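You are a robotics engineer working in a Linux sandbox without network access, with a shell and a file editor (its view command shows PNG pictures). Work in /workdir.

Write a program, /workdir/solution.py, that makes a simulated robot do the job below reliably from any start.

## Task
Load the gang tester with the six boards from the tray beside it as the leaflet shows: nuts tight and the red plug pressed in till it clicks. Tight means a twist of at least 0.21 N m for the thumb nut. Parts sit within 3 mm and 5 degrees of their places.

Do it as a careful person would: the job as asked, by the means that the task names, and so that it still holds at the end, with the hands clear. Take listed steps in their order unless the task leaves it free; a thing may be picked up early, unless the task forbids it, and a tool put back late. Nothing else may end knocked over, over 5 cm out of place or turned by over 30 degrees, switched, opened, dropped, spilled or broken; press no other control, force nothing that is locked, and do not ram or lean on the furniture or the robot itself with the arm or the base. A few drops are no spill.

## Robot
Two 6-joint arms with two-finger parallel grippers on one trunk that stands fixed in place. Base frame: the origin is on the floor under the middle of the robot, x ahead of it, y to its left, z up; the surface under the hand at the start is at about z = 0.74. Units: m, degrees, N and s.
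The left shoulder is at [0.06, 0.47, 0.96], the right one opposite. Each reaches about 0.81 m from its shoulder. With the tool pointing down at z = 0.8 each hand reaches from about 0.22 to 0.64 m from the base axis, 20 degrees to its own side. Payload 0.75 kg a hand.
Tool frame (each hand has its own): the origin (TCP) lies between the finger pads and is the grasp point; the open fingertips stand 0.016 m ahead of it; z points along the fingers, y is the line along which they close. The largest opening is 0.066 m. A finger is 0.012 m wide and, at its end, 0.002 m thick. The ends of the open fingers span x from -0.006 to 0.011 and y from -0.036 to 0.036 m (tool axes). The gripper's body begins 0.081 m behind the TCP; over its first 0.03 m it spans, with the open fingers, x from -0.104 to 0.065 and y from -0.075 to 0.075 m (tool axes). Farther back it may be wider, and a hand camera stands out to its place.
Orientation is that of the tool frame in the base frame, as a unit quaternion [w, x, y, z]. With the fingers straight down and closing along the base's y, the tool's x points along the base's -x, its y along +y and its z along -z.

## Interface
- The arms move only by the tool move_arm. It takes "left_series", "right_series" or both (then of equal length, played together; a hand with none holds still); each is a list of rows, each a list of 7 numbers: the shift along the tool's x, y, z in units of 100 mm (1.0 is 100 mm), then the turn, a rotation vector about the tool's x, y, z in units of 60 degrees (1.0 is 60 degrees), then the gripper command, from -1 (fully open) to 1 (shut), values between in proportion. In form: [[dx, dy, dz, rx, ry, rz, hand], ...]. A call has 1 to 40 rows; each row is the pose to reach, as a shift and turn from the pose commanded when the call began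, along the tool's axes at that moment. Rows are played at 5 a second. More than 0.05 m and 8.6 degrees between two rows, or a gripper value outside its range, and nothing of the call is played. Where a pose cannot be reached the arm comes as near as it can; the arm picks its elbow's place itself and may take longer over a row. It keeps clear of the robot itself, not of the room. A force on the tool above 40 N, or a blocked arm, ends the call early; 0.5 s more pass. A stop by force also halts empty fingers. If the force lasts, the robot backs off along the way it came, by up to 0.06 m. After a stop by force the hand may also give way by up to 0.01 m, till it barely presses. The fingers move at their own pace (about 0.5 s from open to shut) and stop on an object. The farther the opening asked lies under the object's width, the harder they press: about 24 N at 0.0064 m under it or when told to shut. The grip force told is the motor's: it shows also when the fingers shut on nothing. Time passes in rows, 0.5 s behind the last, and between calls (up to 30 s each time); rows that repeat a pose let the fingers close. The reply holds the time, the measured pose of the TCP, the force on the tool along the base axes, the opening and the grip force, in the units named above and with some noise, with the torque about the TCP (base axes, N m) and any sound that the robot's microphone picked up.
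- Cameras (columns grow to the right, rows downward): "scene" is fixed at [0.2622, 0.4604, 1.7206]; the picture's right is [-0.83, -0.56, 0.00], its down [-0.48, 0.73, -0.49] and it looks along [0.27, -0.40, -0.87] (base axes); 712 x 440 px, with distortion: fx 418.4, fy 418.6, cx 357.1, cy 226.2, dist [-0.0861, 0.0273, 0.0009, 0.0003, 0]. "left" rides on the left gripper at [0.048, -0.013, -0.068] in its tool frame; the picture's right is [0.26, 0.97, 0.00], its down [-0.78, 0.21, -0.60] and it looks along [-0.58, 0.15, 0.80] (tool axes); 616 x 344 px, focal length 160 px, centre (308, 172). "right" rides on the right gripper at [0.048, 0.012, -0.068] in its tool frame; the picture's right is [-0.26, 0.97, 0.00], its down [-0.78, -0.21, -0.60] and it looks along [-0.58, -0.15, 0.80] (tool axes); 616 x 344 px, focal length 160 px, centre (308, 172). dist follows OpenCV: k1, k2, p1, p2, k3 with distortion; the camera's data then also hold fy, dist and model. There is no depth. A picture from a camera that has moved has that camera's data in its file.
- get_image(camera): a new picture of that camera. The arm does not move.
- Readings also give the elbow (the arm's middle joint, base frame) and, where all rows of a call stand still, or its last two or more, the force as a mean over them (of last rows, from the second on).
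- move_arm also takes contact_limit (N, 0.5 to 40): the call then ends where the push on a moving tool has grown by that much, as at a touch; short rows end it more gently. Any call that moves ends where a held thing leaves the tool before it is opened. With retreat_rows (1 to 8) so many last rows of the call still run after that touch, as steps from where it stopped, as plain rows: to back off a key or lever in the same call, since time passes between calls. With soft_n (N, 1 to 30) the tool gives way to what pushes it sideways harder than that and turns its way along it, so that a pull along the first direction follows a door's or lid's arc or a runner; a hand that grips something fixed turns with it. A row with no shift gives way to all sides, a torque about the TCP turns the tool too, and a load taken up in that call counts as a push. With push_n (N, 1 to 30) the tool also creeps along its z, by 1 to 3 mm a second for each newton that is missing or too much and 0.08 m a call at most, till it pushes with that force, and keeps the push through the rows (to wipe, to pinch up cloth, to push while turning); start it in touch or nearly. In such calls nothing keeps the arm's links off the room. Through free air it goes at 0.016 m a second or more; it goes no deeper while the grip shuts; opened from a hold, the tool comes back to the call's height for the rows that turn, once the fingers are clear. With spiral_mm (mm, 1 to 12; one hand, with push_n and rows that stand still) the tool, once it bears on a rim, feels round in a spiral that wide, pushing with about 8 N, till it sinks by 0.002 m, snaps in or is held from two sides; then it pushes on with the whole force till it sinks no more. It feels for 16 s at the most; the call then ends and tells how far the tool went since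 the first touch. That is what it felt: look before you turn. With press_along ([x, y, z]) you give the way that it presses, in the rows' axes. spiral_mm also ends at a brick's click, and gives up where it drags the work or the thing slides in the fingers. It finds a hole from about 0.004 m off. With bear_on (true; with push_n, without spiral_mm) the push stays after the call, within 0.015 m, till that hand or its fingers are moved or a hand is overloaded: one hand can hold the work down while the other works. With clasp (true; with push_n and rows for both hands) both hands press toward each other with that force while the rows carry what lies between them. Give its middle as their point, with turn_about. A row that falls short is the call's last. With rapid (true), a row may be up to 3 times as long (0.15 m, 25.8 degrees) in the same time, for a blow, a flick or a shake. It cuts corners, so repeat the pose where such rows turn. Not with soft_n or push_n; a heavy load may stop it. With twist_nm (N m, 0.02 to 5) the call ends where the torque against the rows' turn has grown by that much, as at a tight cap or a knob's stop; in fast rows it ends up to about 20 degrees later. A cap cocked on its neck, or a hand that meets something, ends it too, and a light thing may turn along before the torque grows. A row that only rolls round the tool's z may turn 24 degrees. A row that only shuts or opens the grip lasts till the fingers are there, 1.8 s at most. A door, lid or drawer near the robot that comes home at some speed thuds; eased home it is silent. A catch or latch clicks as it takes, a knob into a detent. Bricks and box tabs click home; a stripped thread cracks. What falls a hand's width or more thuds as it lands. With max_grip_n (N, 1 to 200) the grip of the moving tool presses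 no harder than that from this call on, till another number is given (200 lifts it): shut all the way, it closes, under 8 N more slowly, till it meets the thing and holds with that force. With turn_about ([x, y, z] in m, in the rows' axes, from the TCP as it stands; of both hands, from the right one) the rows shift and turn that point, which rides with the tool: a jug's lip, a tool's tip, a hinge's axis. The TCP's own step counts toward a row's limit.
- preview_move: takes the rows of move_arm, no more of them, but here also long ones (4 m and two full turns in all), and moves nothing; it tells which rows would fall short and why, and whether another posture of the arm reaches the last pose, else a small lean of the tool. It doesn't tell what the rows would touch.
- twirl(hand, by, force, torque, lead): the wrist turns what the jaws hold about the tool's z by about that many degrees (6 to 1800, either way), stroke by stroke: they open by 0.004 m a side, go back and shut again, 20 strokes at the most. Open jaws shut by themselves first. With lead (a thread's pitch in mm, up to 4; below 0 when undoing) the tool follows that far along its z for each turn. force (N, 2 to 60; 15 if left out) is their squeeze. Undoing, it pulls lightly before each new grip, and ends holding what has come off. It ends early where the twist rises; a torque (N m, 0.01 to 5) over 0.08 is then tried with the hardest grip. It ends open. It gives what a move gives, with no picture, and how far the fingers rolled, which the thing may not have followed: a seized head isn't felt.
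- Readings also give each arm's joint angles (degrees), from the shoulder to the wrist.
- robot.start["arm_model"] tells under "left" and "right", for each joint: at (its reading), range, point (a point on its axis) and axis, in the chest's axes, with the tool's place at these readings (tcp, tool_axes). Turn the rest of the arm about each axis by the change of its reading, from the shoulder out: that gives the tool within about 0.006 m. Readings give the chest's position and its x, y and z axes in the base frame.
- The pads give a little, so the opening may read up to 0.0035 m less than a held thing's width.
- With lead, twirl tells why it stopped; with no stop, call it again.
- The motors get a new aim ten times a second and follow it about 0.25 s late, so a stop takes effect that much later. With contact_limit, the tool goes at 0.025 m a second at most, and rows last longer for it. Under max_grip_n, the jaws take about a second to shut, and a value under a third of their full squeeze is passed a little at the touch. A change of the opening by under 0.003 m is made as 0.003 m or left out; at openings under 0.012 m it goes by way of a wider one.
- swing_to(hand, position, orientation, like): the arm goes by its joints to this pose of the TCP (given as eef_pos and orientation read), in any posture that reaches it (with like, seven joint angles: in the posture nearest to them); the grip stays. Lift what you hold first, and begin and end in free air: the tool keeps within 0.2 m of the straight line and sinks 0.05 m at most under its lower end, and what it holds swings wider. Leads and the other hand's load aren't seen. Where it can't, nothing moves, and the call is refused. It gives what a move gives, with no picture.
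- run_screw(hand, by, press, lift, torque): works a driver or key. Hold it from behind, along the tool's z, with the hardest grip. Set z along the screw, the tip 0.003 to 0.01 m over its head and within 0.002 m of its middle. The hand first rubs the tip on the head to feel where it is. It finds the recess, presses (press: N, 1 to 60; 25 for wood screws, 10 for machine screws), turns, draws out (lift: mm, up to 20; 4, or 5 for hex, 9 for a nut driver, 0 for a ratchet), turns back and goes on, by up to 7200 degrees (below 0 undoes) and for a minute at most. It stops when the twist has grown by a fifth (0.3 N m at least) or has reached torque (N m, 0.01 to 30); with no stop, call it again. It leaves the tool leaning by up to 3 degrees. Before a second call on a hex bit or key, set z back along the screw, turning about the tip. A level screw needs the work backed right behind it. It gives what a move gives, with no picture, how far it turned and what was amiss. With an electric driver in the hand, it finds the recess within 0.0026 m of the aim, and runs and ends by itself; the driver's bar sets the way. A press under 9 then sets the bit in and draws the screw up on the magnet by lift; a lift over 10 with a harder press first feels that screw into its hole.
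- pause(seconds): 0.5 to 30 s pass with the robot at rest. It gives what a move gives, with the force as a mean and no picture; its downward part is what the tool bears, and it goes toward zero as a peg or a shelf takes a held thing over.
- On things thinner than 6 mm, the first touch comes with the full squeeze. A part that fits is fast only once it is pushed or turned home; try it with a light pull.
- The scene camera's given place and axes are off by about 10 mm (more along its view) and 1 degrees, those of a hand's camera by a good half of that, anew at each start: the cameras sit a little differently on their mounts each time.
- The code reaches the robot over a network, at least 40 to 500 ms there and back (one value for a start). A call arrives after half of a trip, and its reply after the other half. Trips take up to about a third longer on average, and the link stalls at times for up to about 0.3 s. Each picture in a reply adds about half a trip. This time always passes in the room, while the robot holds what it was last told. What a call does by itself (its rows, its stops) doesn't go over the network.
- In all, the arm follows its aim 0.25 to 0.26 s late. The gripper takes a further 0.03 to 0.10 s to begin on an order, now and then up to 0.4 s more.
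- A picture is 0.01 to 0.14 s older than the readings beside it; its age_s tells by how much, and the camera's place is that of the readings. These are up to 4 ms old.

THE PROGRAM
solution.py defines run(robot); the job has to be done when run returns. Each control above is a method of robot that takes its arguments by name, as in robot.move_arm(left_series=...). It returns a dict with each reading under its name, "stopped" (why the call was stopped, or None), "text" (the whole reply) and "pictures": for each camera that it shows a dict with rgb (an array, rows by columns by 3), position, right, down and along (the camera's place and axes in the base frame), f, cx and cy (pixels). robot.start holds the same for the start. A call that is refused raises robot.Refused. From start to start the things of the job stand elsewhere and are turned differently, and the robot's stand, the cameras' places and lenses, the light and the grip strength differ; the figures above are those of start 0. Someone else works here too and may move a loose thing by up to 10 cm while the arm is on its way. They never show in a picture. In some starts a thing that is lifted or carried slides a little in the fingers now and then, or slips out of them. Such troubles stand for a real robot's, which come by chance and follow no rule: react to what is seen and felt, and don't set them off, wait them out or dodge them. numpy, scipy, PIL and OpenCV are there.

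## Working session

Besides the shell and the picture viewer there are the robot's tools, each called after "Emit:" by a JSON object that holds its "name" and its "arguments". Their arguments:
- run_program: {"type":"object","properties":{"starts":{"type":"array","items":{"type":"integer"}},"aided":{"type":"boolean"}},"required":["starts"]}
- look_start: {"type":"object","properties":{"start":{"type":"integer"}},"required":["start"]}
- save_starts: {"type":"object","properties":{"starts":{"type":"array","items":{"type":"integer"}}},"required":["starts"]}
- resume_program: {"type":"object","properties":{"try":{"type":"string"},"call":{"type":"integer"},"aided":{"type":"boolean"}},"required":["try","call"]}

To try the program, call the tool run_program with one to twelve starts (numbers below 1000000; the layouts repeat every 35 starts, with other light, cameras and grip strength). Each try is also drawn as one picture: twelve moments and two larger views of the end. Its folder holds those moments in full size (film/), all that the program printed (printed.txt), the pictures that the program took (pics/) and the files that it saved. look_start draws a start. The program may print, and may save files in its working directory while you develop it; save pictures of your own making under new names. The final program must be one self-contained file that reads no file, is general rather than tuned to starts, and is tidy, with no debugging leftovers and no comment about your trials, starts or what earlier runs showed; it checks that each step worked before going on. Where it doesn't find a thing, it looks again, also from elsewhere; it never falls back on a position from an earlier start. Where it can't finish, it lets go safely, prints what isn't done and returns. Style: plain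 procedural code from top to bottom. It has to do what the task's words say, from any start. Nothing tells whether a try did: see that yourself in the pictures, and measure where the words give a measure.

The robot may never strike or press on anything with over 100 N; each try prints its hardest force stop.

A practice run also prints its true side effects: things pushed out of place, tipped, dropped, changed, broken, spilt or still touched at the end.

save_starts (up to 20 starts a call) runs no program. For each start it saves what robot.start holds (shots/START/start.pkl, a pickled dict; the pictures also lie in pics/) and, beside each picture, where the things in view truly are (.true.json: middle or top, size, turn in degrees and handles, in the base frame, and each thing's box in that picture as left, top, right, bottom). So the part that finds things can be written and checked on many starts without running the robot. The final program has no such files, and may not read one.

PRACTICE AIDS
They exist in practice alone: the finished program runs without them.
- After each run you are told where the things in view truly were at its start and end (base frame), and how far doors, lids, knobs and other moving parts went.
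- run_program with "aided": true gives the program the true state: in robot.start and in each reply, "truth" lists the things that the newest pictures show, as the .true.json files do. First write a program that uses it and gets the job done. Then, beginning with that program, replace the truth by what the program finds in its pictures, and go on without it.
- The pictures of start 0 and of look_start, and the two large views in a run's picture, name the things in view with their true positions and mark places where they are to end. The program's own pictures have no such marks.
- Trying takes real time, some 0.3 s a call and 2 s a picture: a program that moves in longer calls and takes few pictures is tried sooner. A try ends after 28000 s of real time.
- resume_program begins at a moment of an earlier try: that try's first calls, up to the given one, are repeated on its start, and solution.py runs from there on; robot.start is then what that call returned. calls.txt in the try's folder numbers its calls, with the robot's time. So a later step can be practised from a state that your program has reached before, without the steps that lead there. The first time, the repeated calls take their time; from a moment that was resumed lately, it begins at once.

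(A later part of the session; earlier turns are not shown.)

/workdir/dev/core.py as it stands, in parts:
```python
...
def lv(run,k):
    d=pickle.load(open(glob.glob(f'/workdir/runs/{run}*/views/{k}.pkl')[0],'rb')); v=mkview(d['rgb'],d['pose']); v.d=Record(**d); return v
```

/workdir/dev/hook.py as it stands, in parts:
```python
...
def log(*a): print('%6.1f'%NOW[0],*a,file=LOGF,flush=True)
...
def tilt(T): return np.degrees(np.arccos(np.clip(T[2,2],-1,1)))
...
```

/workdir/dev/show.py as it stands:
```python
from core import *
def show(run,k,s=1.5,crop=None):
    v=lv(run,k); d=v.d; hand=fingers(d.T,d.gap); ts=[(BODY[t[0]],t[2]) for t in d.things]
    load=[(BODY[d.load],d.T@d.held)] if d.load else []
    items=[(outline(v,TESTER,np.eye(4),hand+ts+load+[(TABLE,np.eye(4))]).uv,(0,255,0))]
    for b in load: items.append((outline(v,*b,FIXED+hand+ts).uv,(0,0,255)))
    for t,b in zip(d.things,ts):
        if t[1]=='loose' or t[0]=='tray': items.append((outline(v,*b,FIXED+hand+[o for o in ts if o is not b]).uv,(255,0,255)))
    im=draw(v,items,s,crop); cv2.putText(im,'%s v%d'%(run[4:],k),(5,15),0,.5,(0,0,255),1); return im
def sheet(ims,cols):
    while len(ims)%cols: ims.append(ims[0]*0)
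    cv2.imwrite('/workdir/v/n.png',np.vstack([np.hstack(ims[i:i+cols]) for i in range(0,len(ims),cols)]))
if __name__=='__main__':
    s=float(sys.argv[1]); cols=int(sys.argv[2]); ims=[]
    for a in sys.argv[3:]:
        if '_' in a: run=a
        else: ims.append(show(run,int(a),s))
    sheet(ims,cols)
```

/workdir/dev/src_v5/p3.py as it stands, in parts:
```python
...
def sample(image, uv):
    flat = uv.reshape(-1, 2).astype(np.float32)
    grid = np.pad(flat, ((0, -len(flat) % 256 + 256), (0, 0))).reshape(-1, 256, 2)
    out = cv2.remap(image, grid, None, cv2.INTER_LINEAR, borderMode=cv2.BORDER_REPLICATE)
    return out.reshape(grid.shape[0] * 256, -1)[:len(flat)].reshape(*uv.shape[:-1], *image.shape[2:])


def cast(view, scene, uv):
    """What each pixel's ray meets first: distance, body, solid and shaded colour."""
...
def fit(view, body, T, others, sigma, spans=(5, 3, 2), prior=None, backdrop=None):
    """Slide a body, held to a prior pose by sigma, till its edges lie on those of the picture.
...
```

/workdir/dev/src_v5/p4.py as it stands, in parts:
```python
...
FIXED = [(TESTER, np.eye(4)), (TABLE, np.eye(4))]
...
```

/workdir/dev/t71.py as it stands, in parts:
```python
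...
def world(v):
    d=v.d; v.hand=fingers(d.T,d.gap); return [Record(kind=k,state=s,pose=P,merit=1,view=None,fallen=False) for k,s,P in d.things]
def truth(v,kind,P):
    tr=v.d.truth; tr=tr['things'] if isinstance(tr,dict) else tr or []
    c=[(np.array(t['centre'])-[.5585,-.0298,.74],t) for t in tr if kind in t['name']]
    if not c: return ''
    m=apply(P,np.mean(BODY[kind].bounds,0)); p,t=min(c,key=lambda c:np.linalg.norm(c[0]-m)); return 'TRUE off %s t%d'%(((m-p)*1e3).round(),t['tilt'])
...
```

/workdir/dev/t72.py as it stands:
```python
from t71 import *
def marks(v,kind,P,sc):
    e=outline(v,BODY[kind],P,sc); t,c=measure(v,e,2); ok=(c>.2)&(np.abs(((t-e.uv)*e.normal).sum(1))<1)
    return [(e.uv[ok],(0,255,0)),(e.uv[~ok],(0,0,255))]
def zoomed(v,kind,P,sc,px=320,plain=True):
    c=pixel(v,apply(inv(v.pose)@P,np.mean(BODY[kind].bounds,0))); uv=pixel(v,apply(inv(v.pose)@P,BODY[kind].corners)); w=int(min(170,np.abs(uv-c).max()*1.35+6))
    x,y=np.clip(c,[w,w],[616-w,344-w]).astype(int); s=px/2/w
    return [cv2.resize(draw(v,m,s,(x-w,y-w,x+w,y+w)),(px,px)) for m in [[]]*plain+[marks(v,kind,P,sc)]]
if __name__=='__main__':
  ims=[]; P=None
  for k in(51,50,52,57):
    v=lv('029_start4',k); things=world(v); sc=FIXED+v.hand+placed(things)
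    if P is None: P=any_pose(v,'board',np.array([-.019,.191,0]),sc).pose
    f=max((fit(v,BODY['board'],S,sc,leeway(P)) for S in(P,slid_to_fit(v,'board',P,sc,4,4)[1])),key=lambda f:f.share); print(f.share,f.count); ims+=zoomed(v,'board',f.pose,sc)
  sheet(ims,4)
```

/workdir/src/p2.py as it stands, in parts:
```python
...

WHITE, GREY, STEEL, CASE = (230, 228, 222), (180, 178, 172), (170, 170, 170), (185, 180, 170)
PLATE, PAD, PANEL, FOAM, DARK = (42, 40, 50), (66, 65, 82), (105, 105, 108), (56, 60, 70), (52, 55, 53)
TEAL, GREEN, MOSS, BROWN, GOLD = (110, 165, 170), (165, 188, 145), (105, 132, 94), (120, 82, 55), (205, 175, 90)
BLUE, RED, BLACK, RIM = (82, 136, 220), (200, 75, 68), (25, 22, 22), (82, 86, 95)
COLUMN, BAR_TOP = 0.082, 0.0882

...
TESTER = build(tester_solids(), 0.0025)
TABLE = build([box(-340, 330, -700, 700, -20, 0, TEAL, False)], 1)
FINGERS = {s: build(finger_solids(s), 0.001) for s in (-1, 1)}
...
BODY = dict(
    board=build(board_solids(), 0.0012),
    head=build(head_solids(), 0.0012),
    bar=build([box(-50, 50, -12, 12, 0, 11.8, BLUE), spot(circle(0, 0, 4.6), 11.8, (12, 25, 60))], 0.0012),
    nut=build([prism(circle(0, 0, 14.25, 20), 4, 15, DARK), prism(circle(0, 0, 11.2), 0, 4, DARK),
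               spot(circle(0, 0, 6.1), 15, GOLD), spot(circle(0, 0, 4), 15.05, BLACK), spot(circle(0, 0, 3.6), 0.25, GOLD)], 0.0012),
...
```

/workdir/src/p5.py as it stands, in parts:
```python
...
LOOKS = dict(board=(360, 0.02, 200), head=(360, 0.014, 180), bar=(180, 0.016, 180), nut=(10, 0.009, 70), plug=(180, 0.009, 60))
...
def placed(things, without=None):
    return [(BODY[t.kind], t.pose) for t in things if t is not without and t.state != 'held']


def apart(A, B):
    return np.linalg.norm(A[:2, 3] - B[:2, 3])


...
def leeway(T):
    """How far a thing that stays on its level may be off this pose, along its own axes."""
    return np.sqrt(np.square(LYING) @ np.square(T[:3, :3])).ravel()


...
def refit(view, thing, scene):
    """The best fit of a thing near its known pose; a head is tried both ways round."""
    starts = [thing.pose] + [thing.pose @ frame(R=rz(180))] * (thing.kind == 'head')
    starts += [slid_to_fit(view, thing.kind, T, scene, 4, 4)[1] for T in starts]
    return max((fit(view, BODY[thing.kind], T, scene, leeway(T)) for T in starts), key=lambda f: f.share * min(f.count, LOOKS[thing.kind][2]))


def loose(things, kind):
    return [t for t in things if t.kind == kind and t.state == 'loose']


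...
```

Emit:
{"name": "run_program", "arguments": {"starts": [0,5,7,8,11,16], "aided": true}}

```text
start 0: the program ran to its end; ended at 659 s after 137 calls; force stops 0; side effects: none; picture: runs/031_start0/film.png
truly, at the start (base frame, m): untested board middle [0.573, 0.393, 0.777], turned -93.0 degrees; probe head middle [0.438, -0.267, 0.751], turned -77.0 degrees; untested board middle [0.569, 0.319, 0.777], turned -93.0 degrees; probe head middle [0.351, -0.228, 0.751], turned -109.0 degrees; untested board middle [0.565, 0.245, 0.777], turned -93.0 degrees; probe head middle [0.463, -0.356, 0.751], turned -58.0 degrees; untested board middle [0.469, 0.398, 0.777], turned -93.0 degrees; probe head middle [0.553, -0.271, 0.751], turned -86.0 degrees; untested board middle [0.465, 0.325, 0.777], turned -93.0 degrees; probe head middle [0.547, -0.351, 0.751], turned -85.0 degrees; untested board middle [0.462, 0.251, 0.777], turned -93.0 degrees; probe head middle [0.558, -0.436, 0.751], turned -94.0 degrees; clamp bar middle [0.653, -0.271, 0.746], turned -92.0 degrees; clamp bar middle [0.644, -0.328, 0.746], turned -95.0 degrees; clamp bar middle [0.656, -0.388, 0.746], turned -92.0 degrees; thumb nut middle [0.636, -0.476, 0.747], turned -94.0 degrees
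truly, at the end (base frame, m): untested board middle [0.573, 0.393, 0.777], turned -93.0 degrees; probe head middle [0.438, -0.267, 0.751], turned -77.0 degrees; untested board middle [0.569, 0.319, 0.777], turned -93.0 degrees; probe head middle [0.351, -0.228, 0.751], turned -109.0 degrees; untested board middle [0.565, 0.245, 0.777], turned -93.0 degrees; probe head middle [0.463, -0.356, 0.751], turned -59.0 degrees; untested board middle [0.469, 0.398, 0.777], turned -93.0 degrees; probe head middle [0.553, -0.271, 0.751], turned -86.0 degrees; untested board middle [0.465, 0.325, 0.777], turned -93.0 degrees; probe head middle [0.547, -0.351, 0.751], turned -85.0 degrees; untested board middle [0.462, 0.251, 0.777], turned -93.0 degrees; probe head middle [0.558, -0.436, 0.751], turned -94.0 degrees; clamp bar middle [0.653, -0.271, 0.746], turned -92.0 degrees; clamp bar middle [0.644, -0.328, 0.746], turned -95.0 degrees; clamp bar middle [0.656, -0.388, 0.746], turned -92.0 degrees; thumb nut middle [0.636, -0.476, 0.747], turned -94.0 degrees
the held thing left the tool
a plug has moved
the held thing left the tool
a plug has moved
a plug is not where it was
a plug has moved
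a plug has moved
a plug is not where it was
a plug has moved
a plug is not where it was

start 5: the program ran to its end; ended at 1523 s after 247 calls; force stops 0; side effects: none; picture: runs/031_start5/film.png
truly, at the start (base frame, m): untested board middle [0.529, 0.38, 0.777], turned -89.0 degrees; probe head middle [0.352, -0.21, 0.751], turned -58.0 degrees; untested board middle [0.531, 0.306, 0.777], turned -89.0 degrees; probe head middle [0.433, -0.316, 0.751], turned -62.0 degrees; untested board middle [0.532, 0.232, 0.777], turned -89.0 degrees; probe head middle [0.456, -0.409, 0.751], turned -70.0 degrees; untested board middle [0.425, 0.378, 0.777], turned -89.0 degrees; probe head middle [0.532, -0.258, 0.751], turned -76.0 degrees; untested board middle [0.427, 0.304, 0.777], turned -89.0 degrees; probe head middle [0.513, -0.33, 0.751], turned -89.0 degrees; untested board middle [0.428, 0.23, 0.777], turned -89.0 degrees; probe head middle [0.536, -0.419, 0.751], turned -91.0 degrees; clamp bar middle [0.651, -0.26, 0.746], turned -99.0 degrees; clamp bar middle [0.68, -0.317, 0.746], turned -78.0 degrees; clamp bar middle [0.72, -0.378, 0.746], turned -99.0 degrees; thumb nut middle [0.58, -0.323, 0.747], turned -81.0 degrees
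truly, at the end (base frame, m): untested board middle [0.529, 0.38, 0.777], turned -89.0 degrees; probe head middle [0.352, -0.21, 0.751], turned -58.0 degrees; untested board middle [0.531, 0.306, 0.777], turned -89.0 degrees; probe head middle [0.491, -0.157, 0.812], turned 45.0 degrees; untested board middle [0.532, 0.232, 0.777], turned -89.0 degrees; probe head middle [0.459, -0.411, 0.751], turned -79.0 degrees; untested board middle [0.425, 0.378, 0.777], turned -89.0 degrees; probe head middle [0.532, -0.259, 0.751], turned -75.0 degrees; untested board middle [0.427, 0.304, 0.777], turned -89.0 degrees; probe head middle [0.359, 0.024, 0.751], turned 16.0 degrees; untested board middle [0.428, 0.23, 0.777], turned -89.0 degrees; probe head middle [0.351, -0.08, 0.751], turned 119.0 degrees; clamp bar middle [0.651, -0.26, 0.746], turned -99.0 degrees; clamp bar middle [0.68, -0.317, 0.746], turned -78.0 degrees; clamp bar middle [0.72, -0.378, 0.746], turned -99.0 degrees; thumb nut middle [0.58, -0.323, 0.747], turned -81.0 degrees
the held thing left the tool
the held thing left the tool
stopped in row 4 (right hand): the held thing left the tool; the commanded pose is now the measured one
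the held thing left the tool
the held thing left the tool
the held thing left the tool
a head is not where it was
a head is not where it was
a head is not where it was
a head is not where it was
a head is not where it was

start 7: the program ran to its end; ended at 1520 s after 202 calls; force stops 0; side effects: none; picture: runs/031_start7/film.png
truly, at the start (base frame, m): untested board middle [0.467, 0.399, 0.777], turned -65.0 degrees; probe head middle [0.466, -0.261, 0.751], turned -66.0 degrees; untested board middle [0.498, 0.332, 0.777], turned -65.0 degrees; probe head middle [0.35, -0.327, 0.751], turned -87.0 degrees; untested board middle [0.529, 0.265, 0.777], turned -65.0 degrees; probe head middle [0.447, -0.334, 0.751], turned -88.0 degrees; untested board middle [0.373, 0.355, 0.777], turned -65.0 degrees; probe head middle [0.543, -0.254, 0.751], turned -75.0 degrees; untested board middle [0.404, 0.288, 0.777], turned -65.0 degrees; probe head middle [0.562, -0.344, 0.751], turned -90.0 degrees; untested board middle [0.435, 0.222, 0.777], turned -65.0 degrees; probe head middle [0.493, -0.433, 0.751], turned -85.0 degrees; clamp bar middle [0.712, -0.277, 0.746], turned -89.0 degrees; clamp bar middle [0.683, -0.32, 0.746], turned -91.0 degrees; clamp bar middle [0.656, -0.378, 0.746], turned -90.0 degrees; thumb nut middle [0.574, -0.434, 0.747], turned -89.0 degrees
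truly, at the end (base frame, m): untested board middle [0.467, 0.399, 0.777], turned -65.0 degrees; probe head middle [0.466, -0.261, 0.751], turned -66.0 degrees; untested board middle [0.305, 0.068, 0.745], turned 138.0 degrees; probe head middle [0.35, -0.327, 0.751], turned -87.0 degrees; untested board middle [0.529, 0.265, 0.777], turned -65.0 degrees; probe head middle [0.447, -0.334, 0.751], turned -88.0 degrees; untested board middle [0.373, 0.355, 0.777], turned -65.0 degrees; probe head middle [0.543, -0.254, 0.751], turned -75.0 degrees; untested board middle [0.501, 0.264, 0.785], turned 107.0 degrees; probe head middle [0.562, -0.344, 0.751], turned -90.0 degrees; untested board middle [0.435, 0.222, 0.777], turned -65.0 degrees; probe head middle [0.493, -0.433, 0.751], turned -85.0 degrees; clamp bar middle [0.712, -0.277, 0.746], turned -89.0 degrees; clamp bar middle [0.683, -0.32, 0.746], turned -91.0 degrees; clamp bar middle [0.656, -0.378, 0.746], turned -90.0 degrees; thumb nut middle [0.574, -0.434, 0.747], turned -89.0 degrees
the held thing left the tool
the held thing left the tool
a board is not where it was
a board is not where it was

start 8: the program ran to its end; ended at 1508 s after 229 calls; force stops 0; side effects: none; picture: runs/031_start8/film.png
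truly, at the start (base frame, m): untested board middle [0.594, 0.403, 0.777], turned -87.0 degrees; probe head middle [0.39, -0.235, 0.751], turned -117.0 degrees; untested board middle [0.598, 0.329, 0.777], turned -87.0 degrees; probe head middle [0.415, -0.321, 0.751], turned -103.0 degrees; untested board middle [0.602, 0.256, 0.777], turned -87.0 degrees; probe head middle [0.4, -0.395, 0.751], turned -104.0 degrees; untested board middle [0.49, 0.397, 0.777], turned -87.0 degrees; probe head middle [0.541, -0.272, 0.751], turned -71.0 degrees; untested board middle [0.494, 0.323, 0.777], turned -87.0 degrees; probe head middle [0.529, -0.35, 0.751], turned -108.0 degrees; untested board middle [0.498, 0.25, 0.777], turned -87.0 degrees; probe head middle [0.539, -0.432, 0.751], turned -85.0 degrees; clamp bar middle [0.64, -0.269, 0.746], turned -98.0 degrees; clamp bar middle [0.653, -0.332, 0.746], turned -92.0 degrees; clamp bar middle [0.651, -0.377, 0.746], turned -92.0 degrees; thumb nut middle [0.634, -0.446, 0.747], turned -92.0 degrees
truly, at the end (base frame, m): untested board middle [0.594, 0.403, 0.777], turned -87.0 degrees; probe head middle [0.39, -0.235, 0.751], turned -117.0 degrees; untested board middle [0.598, 0.329, 0.777], turned -87.0 degrees; probe head middle [0.415, -0.321, 0.751], turned -103.0 degrees; untested board middle [0.602, 0.256, 0.777], turned -87.0 degrees; probe head middle [0.4, -0.395, 0.751], turned -104.0 degrees; untested board middle [0.49, 0.397, 0.777], turned -87.0 degrees; probe head middle [0.541, -0.27, 0.751], turned -73.0 degrees; untested board middle [0.494, 0.323, 0.777], turned -87.0 degrees; probe head middle [0.529, -0.35, 0.751], turned -108.0 degrees; untested board middle [0.498, 0.25, 0.777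], turned -87.0 degrees; probe head middle [0.539, -0.432, 0.751], turned -85.0 degrees; clamp bar middle [0.64, -0.269, 0.746], turned -98.0 degrees; clamp bar middle [0.653, -0.332, 0.746], turned -92.0 degrees; clamp bar middle [0.651, -0.377, 0.746], turned -92.0 degrees; thumb nut middle [0.457, -0.034, 0.803], turned -16.0 degrees
the held thing left the tool
a nut is not where it was
a nut is not where it was
a nut is not where it was
the held thing left the tool
a nut is not where it was
a nut is not where it was
a nut is not where it was
the held thing left the tool

start 11: the program ran to its end; ended at 1518 s after 227 calls; force stops 0; side effects: none; picture: runs/031_start11/film.png
truly, at the start (base frame, m): untested board middle [0.617, 0.353, 0.777], turned -100.0 degrees; probe head middle [0.335, -0.233, 0.751], turned -108.0 degrees; untested board middle [0.604, 0.28, 0.777], turned -100.0 degrees; probe head middle [0.474, -0.294, 0.751], turned -100.0 degrees; untested board middle [0.59, 0.208, 0.777], turned -100.0 degrees; probe head middle [0.357, -0.435, 0.751], turned -74.0 degrees; untested board middle [0.515, 0.371, 0.777], turned -100.0 degrees; probe head middle [0.554, -0.283, 0.751], turned -103.0 degrees; untested board middle [0.501, 0.299, 0.777], turned -100.0 degrees; probe head middle [0.438, -0.377, 0.751], turned -108.0 degrees; untested board middle [0.488, 0.226, 0.777], turned -100.0 degrees; probe head middle [0.521, -0.373, 0.751], turned -105.0 degrees; clamp bar middle [0.655, -0.245, 0.746], turned -90.0 degrees; clamp bar middle [0.653, -0.297, 0.746], turned -81.0 degrees; clamp bar middle [0.705, -0.372, 0.746], turned -84.0 degrees; thumb nut middle [0.596, -0.445, 0.747], turned -101.0 degrees
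truly, at the end (base frame, m): untested board middle [0.617, 0.353, 0.777], turned -100.0 degrees; probe head middle [0.335, -0.233, 0.751], turned -108.0 degrees; untested board middle [0.604, 0.28, 0.777], turned -100.0 degrees; probe head middle [0.477, -0.258, 0.751], turned -84.0 degrees; untested board middle [0.59, 0.208, 0.777], turned -100.0 degrees; probe head middle [0.357, -0.435, 0.751], turned -74.0 degrees; untested board middle [0.515, 0.371, 0.777], turned -100.0 degrees; probe head middle [0.554, -0.283, 0.751], turned -103.0 degrees; untested board middle [0.501, 0.299, 0.777], turned -100.0 degrees; probe head middle [0.438, -0.377, 0.751], turned -108.0 degrees; untested board middle [0.488, 0.226, 0.777], turned -100.0 degrees; probe head middle [0.711, -0.136, 0.765], turned -88.0 degrees; clamp bar middle [0.655, -0.245, 0.746], turned -90.0 degrees; clamp bar middle [0.653, -0.297, 0.746], turned -81.0 degrees; clamp bar middle [0.705, -0.372, 0.746], turned -84.0 degrees; thumb nut middle [0.596, -0.445, 0.747], turned -101.0 degrees
a plug is not where it was
a plug is not where it was
a plug is not where it was
a plug is not where it was
a plug is not where it was
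the held thing left the tool
a plug is not where it was
a plug is not where it was
a plug is not where it was
a plug is not where it was
a plug is not where it was
a plug is not where it was
a plug is not where it was
the held thing left the tool
the held thing left the tool

start 16: the program ran to its end; ended at 940 s after 222 calls; force stops 0; side effects: none; picture: runs/031_start16/film.png
truly, at the start (base frame, m): untested board middle [0.617, 0.392, 0.777], turned -95.0 degrees; probe head middle [0.456, -0.278, 0.751], turned -55.0 degrees; untested board middle [0.61, 0.319, 0.777], turned -95.0 degrees; probe head middle [0.366, -0.28, 0.751], turned -84.0 degrees; untested board middle [0.604, 0.245, 0.777], turned -95.0 degrees; probe head middle [0.431, -0.409, 0.751], turned -88.0 degrees; untested board middle [0.514, 0.402, 0.777], turned -95.0 degrees; probe head middle [0.535, -0.253, 0.751], turned -96.0 degrees; untested board middle [0.507, 0.328, 0.777], turned -95.0 degrees; probe head middle [0.535, -0.339, 0.751], turned -85.0 degrees; untested board middle [0.5, 0.255, 0.777], turned -95.0 degrees; probe head middle [0.543, -0.407, 0.751], turned -87.0 degrees; clamp bar middle [0.644, -0.271, 0.746], turned -85.0 degrees; clamp bar middle [0.653, -0.32, 0.746], turned -90.0 degrees; clamp bar middle [0.714, -0.37, 0.746], turned -87.0 degrees; thumb nut middle [0.617, -0.382, 0.747], turned -86.0 degrees
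truly, at the end (base frame, m): untested board middle [0.651, 0.393, 0.777], turned -99.0 degrees; probe head middle [0.456, -0.278, 0.751], turned -55.0 degrees; untested board middle [0.636, 0.318, 0.777], turned -99.0 degrees; probe head middle [0.366, -0.28, 0.751], turned -84.0 degrees; untested board middle [0.625, 0.244, 0.777], turned -99.0 degrees; probe head middle [0.431, -0.409, 0.751], turned -88.0 degrees; untested board middle [0.379, 0.121, 0.745], turned -98.0 degrees; probe head middle [0.535, -0.252, 0.751], turned -96.0 degrees; untested board middle [0.574, -0.061, 0.808], turned -84.0 degrees; probe head middle [0.535, -0.339, 0.751], turned -85.0 degrees; untested board middle [0.525, 0.26, 0.777], turned -98.0 degrees; probe head middle [0.543, -0.407, 0.751], turned -87.0 degrees; clamp bar middle [0.614, -0.296, 0.746], turned -136.0 degrees; clamp bar middle [0.626, -0.233, 0.746], turned -94.0 degrees; clamp bar middle [0.714, -0.37, 0.746], turned -87.0 degrees; thumb nut middle [0.628, -0.407, 0.747], turned -142.0 degrees
the held thing left the tool
the held thing left the tool
the held thing left the tool
the held thing left the tool
a board is not where it was
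the held thing left the tool
the held thing left the tool
the held thing left the tool
```

```bash
cd /workdir; cat > dev/js.sh <<'E'
#!/bin/sh
# js.sh run [width]: compact recovery log
grep -E "PLAN|DROP|RECON|LAYING|HUNT.*\[\(|TROUBLE|RESULT|RELEASED|Error" /workdir/runs/$1*/log.txt | grep -v "TROUBLE.*Trouble: the held" | sed -e 's/  */ /g' -e 's/\[ /[/g' -e 's/\. / /g' -e 's/\.\]/]/g' -e 's/\.0\([],]\)/\1/g' -e 's/<run_path>.Trouble: //' -e 's/ cpu.*//' -e 's/ call [0-9]*//' -e 's/^ *\([0-9]*\)\.[0-9]/\1/' -e 's/TROUBLE/!/' -e "s/[',()]//g" | cut -c1-${2:-100}
E
chmod +x dev/js.sh; for s in 0 8 7; do echo == $s; dev/js.sh 031_start$s/../031_start$s 95; done 2>&1 | head -120
```

```text
== 0
0 RESULT todo [plug 7]
62 PLAN plug r c0.9 p0 from [-94 -510 -1 -19] to [-60 -149 46 0]
122 DROP 1 plug at [-23 -366 127] tilt 44
189 PLAN plug r c0.9 p0 from [-116 -406 -1 136] to [-60 -149 46 0]
206 RECON v9 plug tilt 0 -> 179 moved 2
206 ! a plug has moved
230 PLAN plug r c0.9 p0 from [-116 -407 -2 138] to [-60 -149 46 0]
241 RECON v11 plug tilt 0 -> 10 moved 3
281 DROP 2 plug at [-82 -327 129] tilt 49
362 HUNT v18 plug [[-123 -417 14 52 -91 -86] tilt 92 ]
362 PLAN plug RIGHT r c6.9 from [-123 -417 14] tilt 92 hand 47 camup 0.7 w30
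384 RECON v19 plug tilt 92 -> 88 moved 26
384 ! a plug has moved
408 PLAN plug RIGHT r c7.3 from [-148 -426 13] tilt 88 hand 47 camup 0.7 w30
427 RECON v21 plug tilt 88 -> 87 moved 2
427 ! a plug is not where it was
449 HUNT v22 plug [[-147 -426 14 18 108 107] tilt 88 ]
449 PLAN plug RIGHT r c7.4 from [-147 -426 14] tilt 88 hand 47 camup 0.7 w30
470 RECON v23 plug tilt 88 -> 142 moved 24
470 ! a plug has moved
485 PLAN plug RIGHT r c16.6 from [-147 -404 42] tilt 146 hand 45 camup 0.7 w30
502 RECON v25 plug tilt 146 -> 92 moved 22
502 ! a plug has moved
529 PLAN plug RIGHT r c8.6 from [-150 -426 11] tilt 92 hand 41 camup 0.7 w30
542 RECON v27 plug tilt 92 -> 92 moved 1
542 ! a plug is not where it was
559 PLAN plug r c0.9 p0 from [-139 -406 -3 151] to [-60 -149 46 0]
586 RECON v29 plug tilt 0 -> 88 moved 22
586 ! a plug has moved
619 PLAN plug RIGHT r c7.7 from [-149 -425 10] tilt 87 hand 43 camup 0.7 w30
643 RECON v31 plug tilt 87 -> 88 moved 1
654 ! a plug is not where it was
658 HUNT v33 plug [[-149 -426 14 27 118 104] tilt 97 ]
658 RESULT juggle plug 2 stuck
== 8
0 RESULT todo [nut 7]
61 PLAN nut r c1.9 p-30 from [74 -416 1 118] to [0 0 96 -160]
120 DROP 1 nut at [79 -248 146] tilt 11
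309 HUNT v11 nut [[-66 -128 60 45 -31 68] tilt 51 TRUE far]
309 PLAN nut RIGHT r c-0.2 from [-66 -128 60] tilt 51 hand 48 camup 0.7 w28
352 RECON v12 nut tilt 51 -> 99 moved 16 TRUE far
352 ! a nut is not where it was
543 HUNT v18 nut [[19 -194 27 74 -3 -29] tilt 73 TRUE [22.5 -197.2 14 ] y-6 t90]
543 PLAN nut RIGHT r c3.9 from [19 -194 27] tilt 73 hand 44 camup 0.7 w28
585 RECON v19 nut tilt 73 -> 92 moved 6 TRUE [22.5 -197.2 14 ] y-6 t90
585 ! a nut is not where it was
614 HUNT v20 nut [[23 -189 17 100 4 -10] tilt 100 TRUE [22.5 -197.2 14 ] y-6 t90]
614 PLAN nut RIGHT r c10.5 from [23 -189 17] tilt 100 hand 40 camup 0.6 w28
638 RECON v21 nut tilt 100 -> 100 moved 1 TRUE [22.5 -197.2 14 ] y-6 t90
638 ! a nut is not where it was
665 HUNT v22 nut [[23 -189 14 92 20 -26] tilt 93 TRUE [22.5 -197.2 14 ] y-6 t90]
665 PLAN nut RIGHT r c10.1 from [23 -189 14] tilt 93 hand 36 camup 0.6 w28
690 RECON v23 nut tilt 93 -> 92 moved 0 TRUE [22.5 -197.2 14 ] y-6 t90
725 LAYING [-210 30 0] tilt 0 hand 57
745 RELEASED nut 0.83/164 [1.1 -0.2 0.1 -0.6 0.1 0.8] up 0.3 TRUE [-210.5 27.8 7 ] y113 t0
745 PLAN nut r c1.5 p15 flip from [-209 30 0 -49] to [0 -82 96 20]
755 RECON v29 nut tilt 1 -> 1 moved 2 TRUE [-210.5 27.8 7 ] y113 t0
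783 DROP 2 nut at [-73 -31 172] tilt 14
786 HUNT v32 nut [[-53 -131 65 53 -27 54] tilt 57 TRUE far]
786 PLAN nut RIGHT r c0.4 from [-53 -131 65] tilt 57 hand 48 camup 0.7 w28
826 RECON v33 nut tilt 57 -> 94 moved 14 TRUE far
826 ! a nut is not where it was
848 HUNT v34 nut [[85 -115 61 104 15 -10] tilt 104 TRUE far]
848 PLAN nut RIGHT r c9.8 from [85 -115 61] tilt 104 hand 49 camup 0.7 w28
881 RECON v35 nut tilt 104 -> 100 moved 5 TRUE far
881 ! a nut is not where it was
902 HUNT v36 nut [[-97 -0 62 85 -97 -43] tilt 123 TRUE [-101.5 -4.2 63 ] y-16 t165]
902 PLAN nut DRAG r c0.8 from [-97 -0 62] by [20 0 0]
942 RECON v37 nut tilt 123 -> 94 moved 4 TRUE [-101.5 -4.2 63 ] y-16 t165
942 ! a nut is not where it was
1288 PLAN nut r c1.8 p15 flip from [93 -477 -1 25] to [0 -82 96 20]
1372 DROP 3 nut at [93 -343 157] tilt 18
== 7
0 RESULT todo [board 7]
61 PLAN board l c4.1 p-39 from [-153 320 38 25] to [-66 0 56 180]
137 DROP 1 board at [-96 256 171] tilt 68
213 HUNT v7 board [[-31 293 41 6 8 26] tilt 10 TRUE [-29.5 294.8 37 ] y-65 t0]
435 PLAN board l c2.5 p-6 from [-60 363 38 25] to [-210 30 4 90]
500 DROP 2 board at [-131 126 138] tilt 27
503 HUNT v18 board [[-254 98 6 -160 -72 -6] tilt 174 TRUE [-253.5 97.8 5 ] y138 t174]
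833 PLAN board RIGHT l c25.8 from [-253 97 9] tilt 174 hand 22 camup 0.4 w56
875 RECON v29 board tilt 174 -> 174 moved 1 TRUE [-253.5 97.8 5 ] y138 t174
875 ! a board is not where it was
906 HUNT v30 board [[-253 97 11 164 73 10] tilt 173 TRUE [-253.5 97.8 5 ] y138 t174]
1223 PLAN board RIGHT l c25.0 from [-252 96 11] tilt 174 hand 21 camup 0.4 w56
1265 RECON v41 board tilt 174 -> 174 moved 2 TRUE [-253.5 97.8 5 ] y138 t174
1265 ! a board is not where it was
1286 HUNT v42 board [[-253 97 11 163 72 10] tilt 174 TRUE [-253.5 97.8 5 ] y138 t174]
```

```bash
cd /workdir/dev; cat > t74.py <<'E'
from t72 import *
# show the thing's pose as known at the NEXT view (after reconsider) or given view
ims=[]
for a in sys.argv[1:]:
    if '_' in a: run=a; continue
    if not a.isdigit(): kind=a; continue
    v=lv(run,int(a)); things=world(v); th=min(loose(things,kind),key=lambda t:apart(t.pose,v.d.T)); sc=FIXED+v.hand+placed(things,th)
    f=refit(v,th,sc); print(a,'%.2f/%d tilt %.0f'%(f.share,f.count,tilt(f.pose)),(f.pose[:3,3]*1e3).round(),truth(v,kind,f.pose))
    ims+=zoomed(v,kind,f.pose,sc,220)
sheet(ims,6)
E
python t74.py 031_start0 plug 9 11 21 27 031_start8 nut 19 21 23 37 031_start7 board 29
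```

```text
9 0.76/132 tilt 0 [-116. -408.   -2.] 
11 0.76/129 tilt 0 [-116. -407.   -3.] 
21 0.66/161 tilt 89 [-147. -424.   14.] 
27 0.81/63 tilt 0 [-139. -406.   -3.] 
19 0.21/165 tilt 73 [  27. -195.   23.] TRUE off [ 2. -5. 11.] t90
21 0.62/103 tilt 100 [  23. -188.   16.] TRUE off [-0.  1.  1.] t90
23 0.75/106 tilt 92 [  23. -189.   13.] TRUE off [-0.  1. -1.] t90
37 0.22/41 tilt 123 [-97.  -1.  63.] TRUE off [-2.  3. -5.] t165
29 0.59/310 tilt 174 [-253.   98.    8.] TRUE off [0. 0. 1.] t174
```

View /workdir/v/n.png

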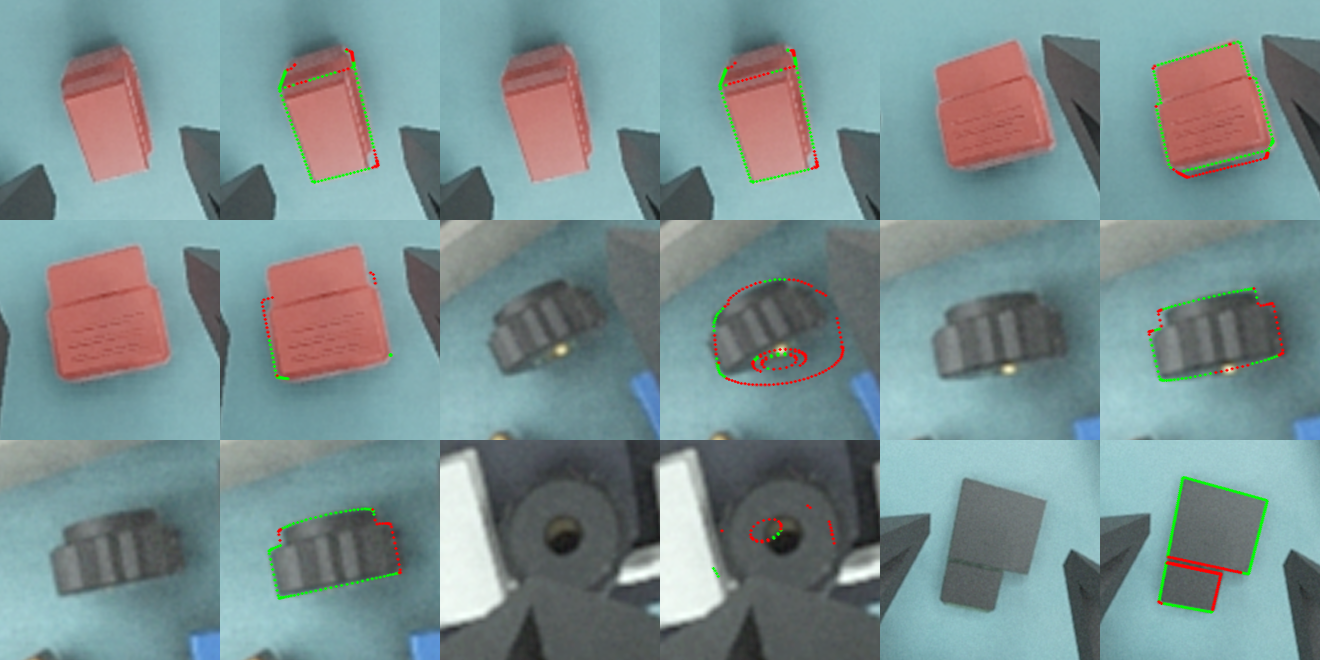

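```bash
cd /workdir/dev; cat > t75.py <<'E'
from t71 import *
import collections
S=collections.defaultdict(list); rng=np.random.default_rng(0); tt=[]
names={tuple(globals()[n]):n for n in 'WHITE GREY STEEL CASE PLATE PAD PANEL FOAM DARK TEAL GREEN MOSS BROWN GOLD BLUE RED BLACK RIM'.split()}
for run in sorted(glob.glob('/workdir/runs/029_*')+glob.glob('/workdir/runs/026_*')):
    name=os.path.basename(run); n=len(os.listdir(run+'/views'))
    for k in rng.choice(np.arange(1,n+1),14):
        v=lv(name,k)
        if v.d.load: continue
        things=world(v); sc=FIXED+v.hand+placed(things); uv=rng.uniform([2,2],[613,341],(5000,2)); t0=time.time()
        d,o,s,c=cast(v,sc,uv); tt.append(time.time()-t0); same=(o>=0)&(d<.3)
        for dx in((2.5,0),(-2.5,0),(0,2.5),(0,-2.5)):
            r=cast(v,sc,uv+dx); same&=(r[1]==o)&(r[2]==s)
        I=sample(cv2.GaussianBlur(v.rgb,(0,0),1),uv)
        for i in np.flatnonzero(same):
            b=sc[o[i]][0]; kind=next((k for k in BODY if BODY[k] is b),'finger' if b in(FINGERS[1],FINGERS[-1]) else '') if not(b is TESTER or b is TABLE) else '' if False else None
            kind=next((k for k in BODY if BODY[k] is b),'finger' if b is FINGERS[1] or b is FINGERS[-1] else '')
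            S[names.get(tuple(b.colour[s[i]]),'?')+' '+kind].append(np.r_[I[i],b.colour[s[i]],c[i]])
pickle.dump(dict(S),open('cols.pkl','wb'))
E
sed -i '/if not(b is TESTER/d' t75.py; sed -i 's/^            kind=next((k for k in BODY if BODY\[k\] is b),.finger. if b is FINGERS/            b=sc[o[i]][0]; kind=next((k for k in BODY if BODY[k] is b),"finger" if b is FINGERS/' t75.py; cat >> t75.py <<'E'
print('cast 5000: %.2f'%np.mean(tt))
f=lambda c:np.c_[np.log(c[:,0]/c[:,1]),np.log(c[:,2]/c[:,1]),np.log(c.mean(1))]
for k,a in sorted(S.items()):
    a=np.array(a)
    if len(a)<40: continue
    d=f(a[:,:3]+5)-f(a[:,3:6]+5); print('%-14s %5d'%(k,len(a)),*(np.percentile(d[:,j],[5,50,95]).round(2) for j in range(3)))
E
python t75.py
```

```text
cast 5000: 0.07
? board          790 [-0.07 -0.02  0.01] [-0.02  0.04  0.15] [-0.15  0.03  0.2 ]
BLACK            173 [-0.24 -0.2  -0.16] [-0.03 -0.    0.03] [-0.03  0.35  1.29]
BLUE bar        3254 [-0.19 -0.1   0.14] [-0.18 -0.04  0.06] [-1.03 -0.24  0.09]
BROWN head      2635 [-0.29 -0.18 -0.08] [0.03 0.15 0.24] [-0.82 -0.29  0.13]
CASE            5807 [-0.19 -0.14 -0.08] [-0.02 -0.    0.05] [-1.07 -0.4  -0.02]
DARK board       977 [-0.11 -0.07 -0.02] [-0.09  0.    0.04] [-0.55  0.1   0.68]
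DARK finger    78367 [-0.2  -0.07 -0.02] [-0.02  0.03  0.06] [-0.48 -0.05  1.03]
DARK nut         738 [-0.14 -0.06 -0.01] [-0.03  0.03  0.07] [-0.65 -0.    0.44]
DARK stand     12414 [-0.43 -0.17 -0.04] [0.01 0.06 0.09] [-0.54 -0.04  0.97]
FOAM tray       2589 [-0.09 -0.06 -0.03] [-0.11 -0.05 -0.01] [-0.92 -0.05  0.41]
GREEN board     4877 [-0.09 -0.01  0.06] [-0.05  0.07  0.23] [-0.58 -0.04  0.19]
GREY             657 [-0.15 -0.12 -0.07] [-0.04  0.    0.02] [-1.12 -0.19  0.24]
PAD              778 [-0.16 -0.12 -0.09] [-0.18 -0.12 -0.09] [-0.11  0.06  0.59]
PANEL           2610 [-0.2  -0.11 -0.08] [-0.05 -0.02  0.01] [-0.28  0.11  0.46]
PLATE           6420 [-0.32 -0.15 -0.11] [-0.22 -0.15 -0.05] [-0.6   0.06  0.71]
RED plug         155 [-0.68 -0.21 -0.09] [-0.05  0.01  0.07] [-0.65 -0.17  0.28]
RIM tray        4175 [-0.39 -0.13 -0.06] [-0.08 -0.02  0.02] [-1.08 -0.59  0.5 ]
STEEL            152 [-0.55 -0.15 -0.08] [-0.04 -0.01  0.4 ] [-0.83 -0.37  0.23]
TEAL           62061 [-0.05  0.01  0.12] [-0.01 -0.    0.01] [-0.31  0.01  0.2 ]
WHITE           2768 [-0.16 -0.11 -0.06] [-0.04  0.01  0.04] [-0.91 -0.13  0.06]
WHITE leaflet   1727 [-0.15 -0.09 -0.03] [-0.07  0.    0.03] [-0.81 -0.11  0.1 ]
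```

```bash
cd /workdir/dev; cat > t76.py <<'E'
# edge shares on a fixed set of stored views (regression for model changes)
from t71 import *
import collections
rng=np.random.default_rng(3); S=collections.defaultdict(list)
for run in sorted(glob.glob('/workdir/runs/029_start1')+glob.glob('/workdir/runs/026_*')):
    name=os.path.basename(run); n=len(os.listdir(run+'/views'))
    for k in rng.choice(np.arange(1,n+1),45,replace=False):
        v=lv(name,k); d=v.d; things=world(v); sc=FIXED+v.hand+placed(things)
        if d.load: f=fit(v,BODY[d.load],d.T@d.held,sc,[.001]*3+[1]*3,(3,2,2)); S['held '+d.load].append((f.share,f.count)); sc+=[(BODY[d.load],f.pose)]
        else:
            for t in things:
                if t.state=='loose' and apart(t.pose,v.pose)<.13 and t.kind in LOOKS:
                    f=fit(v,BODY[t.kind],t.pose,FIXED+v.hand+placed(things,t),leeway(t.pose))
                    if f.count>LOOKS[t.kind][2]: S[t.kind].append((f.share,f.count))
        f=fit(v,TESTER,np.eye(4),sc[1:],[.002]*3+[.5]*3,(3,2))
        if f.count>180: S['tester'].append((f.share,f.count))
for k,a in sorted(S.items()): a=np.array(a); print('%-11s %3d'%(k,len(a)),np.percentile(a[:,0],[10,50]).round(3),np.median(a[:,1]))
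E
python t76.py > /tmp/a.txt; cp ../src/p2.py /tmp/p2.py; python - <<'E'
s=open('/workdir/src/p2.py').read()
a=s.index('WHITE, GREY'); b=s.index('COLUMN, BAR_TOP')
s=s[:a]+'''WHITE, GREY, STEEL, CASE = (206, 228, 224), (160, 178, 172), (148, 170, 168), (160, 180, 170)
PLATE, PAD, PANEL, FOAM, DARK = (40, 44, 47), (62, 69, 76), (100, 112, 113), (53, 60, 66), (49, 55, 54)
TEAL, GREEN, MOSS, BROWN, GOLD = (110, 165, 170), (163, 188, 153), (105, 132, 98), (103, 82, 63), (190, 175, 90)
BLUE, RED, BLACK, RIM = (75, 136, 213), (170, 75, 69), (22, 25, 25), (70, 82, 89)
'''+s[b:]
open('/workdir/src/p2.py','w').write(s)
E
python t76.py > /tmp/b.txt; paste /tmp/a.txt /tmp/b.txt
```

```text
bar          16 [0.89 0.99] 232.0	bar          13 [0.77 0.94] 231.0
board        51 [0.86 0.93] 471.0	board        51 [0.86 0.93] 471.0
head         32 [0.87 0.92] 557.5	head         32 [0.85 0.93] 452.5
held bar     17 [0.68 0.79] 199.0	held bar     17 [0.68 0.79] 197.0
held board   42 [0.78 0.85] 438.5	held board   42 [0.79 0.85] 436.0
held head    39 [0.79 0.87] 493.0	held head    39 [0.79 0.88] 411.0
held nut      8 [0.83 0.91] 131.5	held nut      8 [0.83 0.92] 131.5
held plug     1 [0.9 0.9] 111.0	held plug     1 [0.88 0.88] 111.0
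nut           8 [0.65 0.89] 160.0	nut           8 [0.65 0.9 ] 158.5
plug          2 [0.59 0.75] 101.5	plug          2 [0.61 0.76] 103.5
tester      134 [0.72 0.79] 375.5	tester      134 [0.72 0.8 ] 374.5
```

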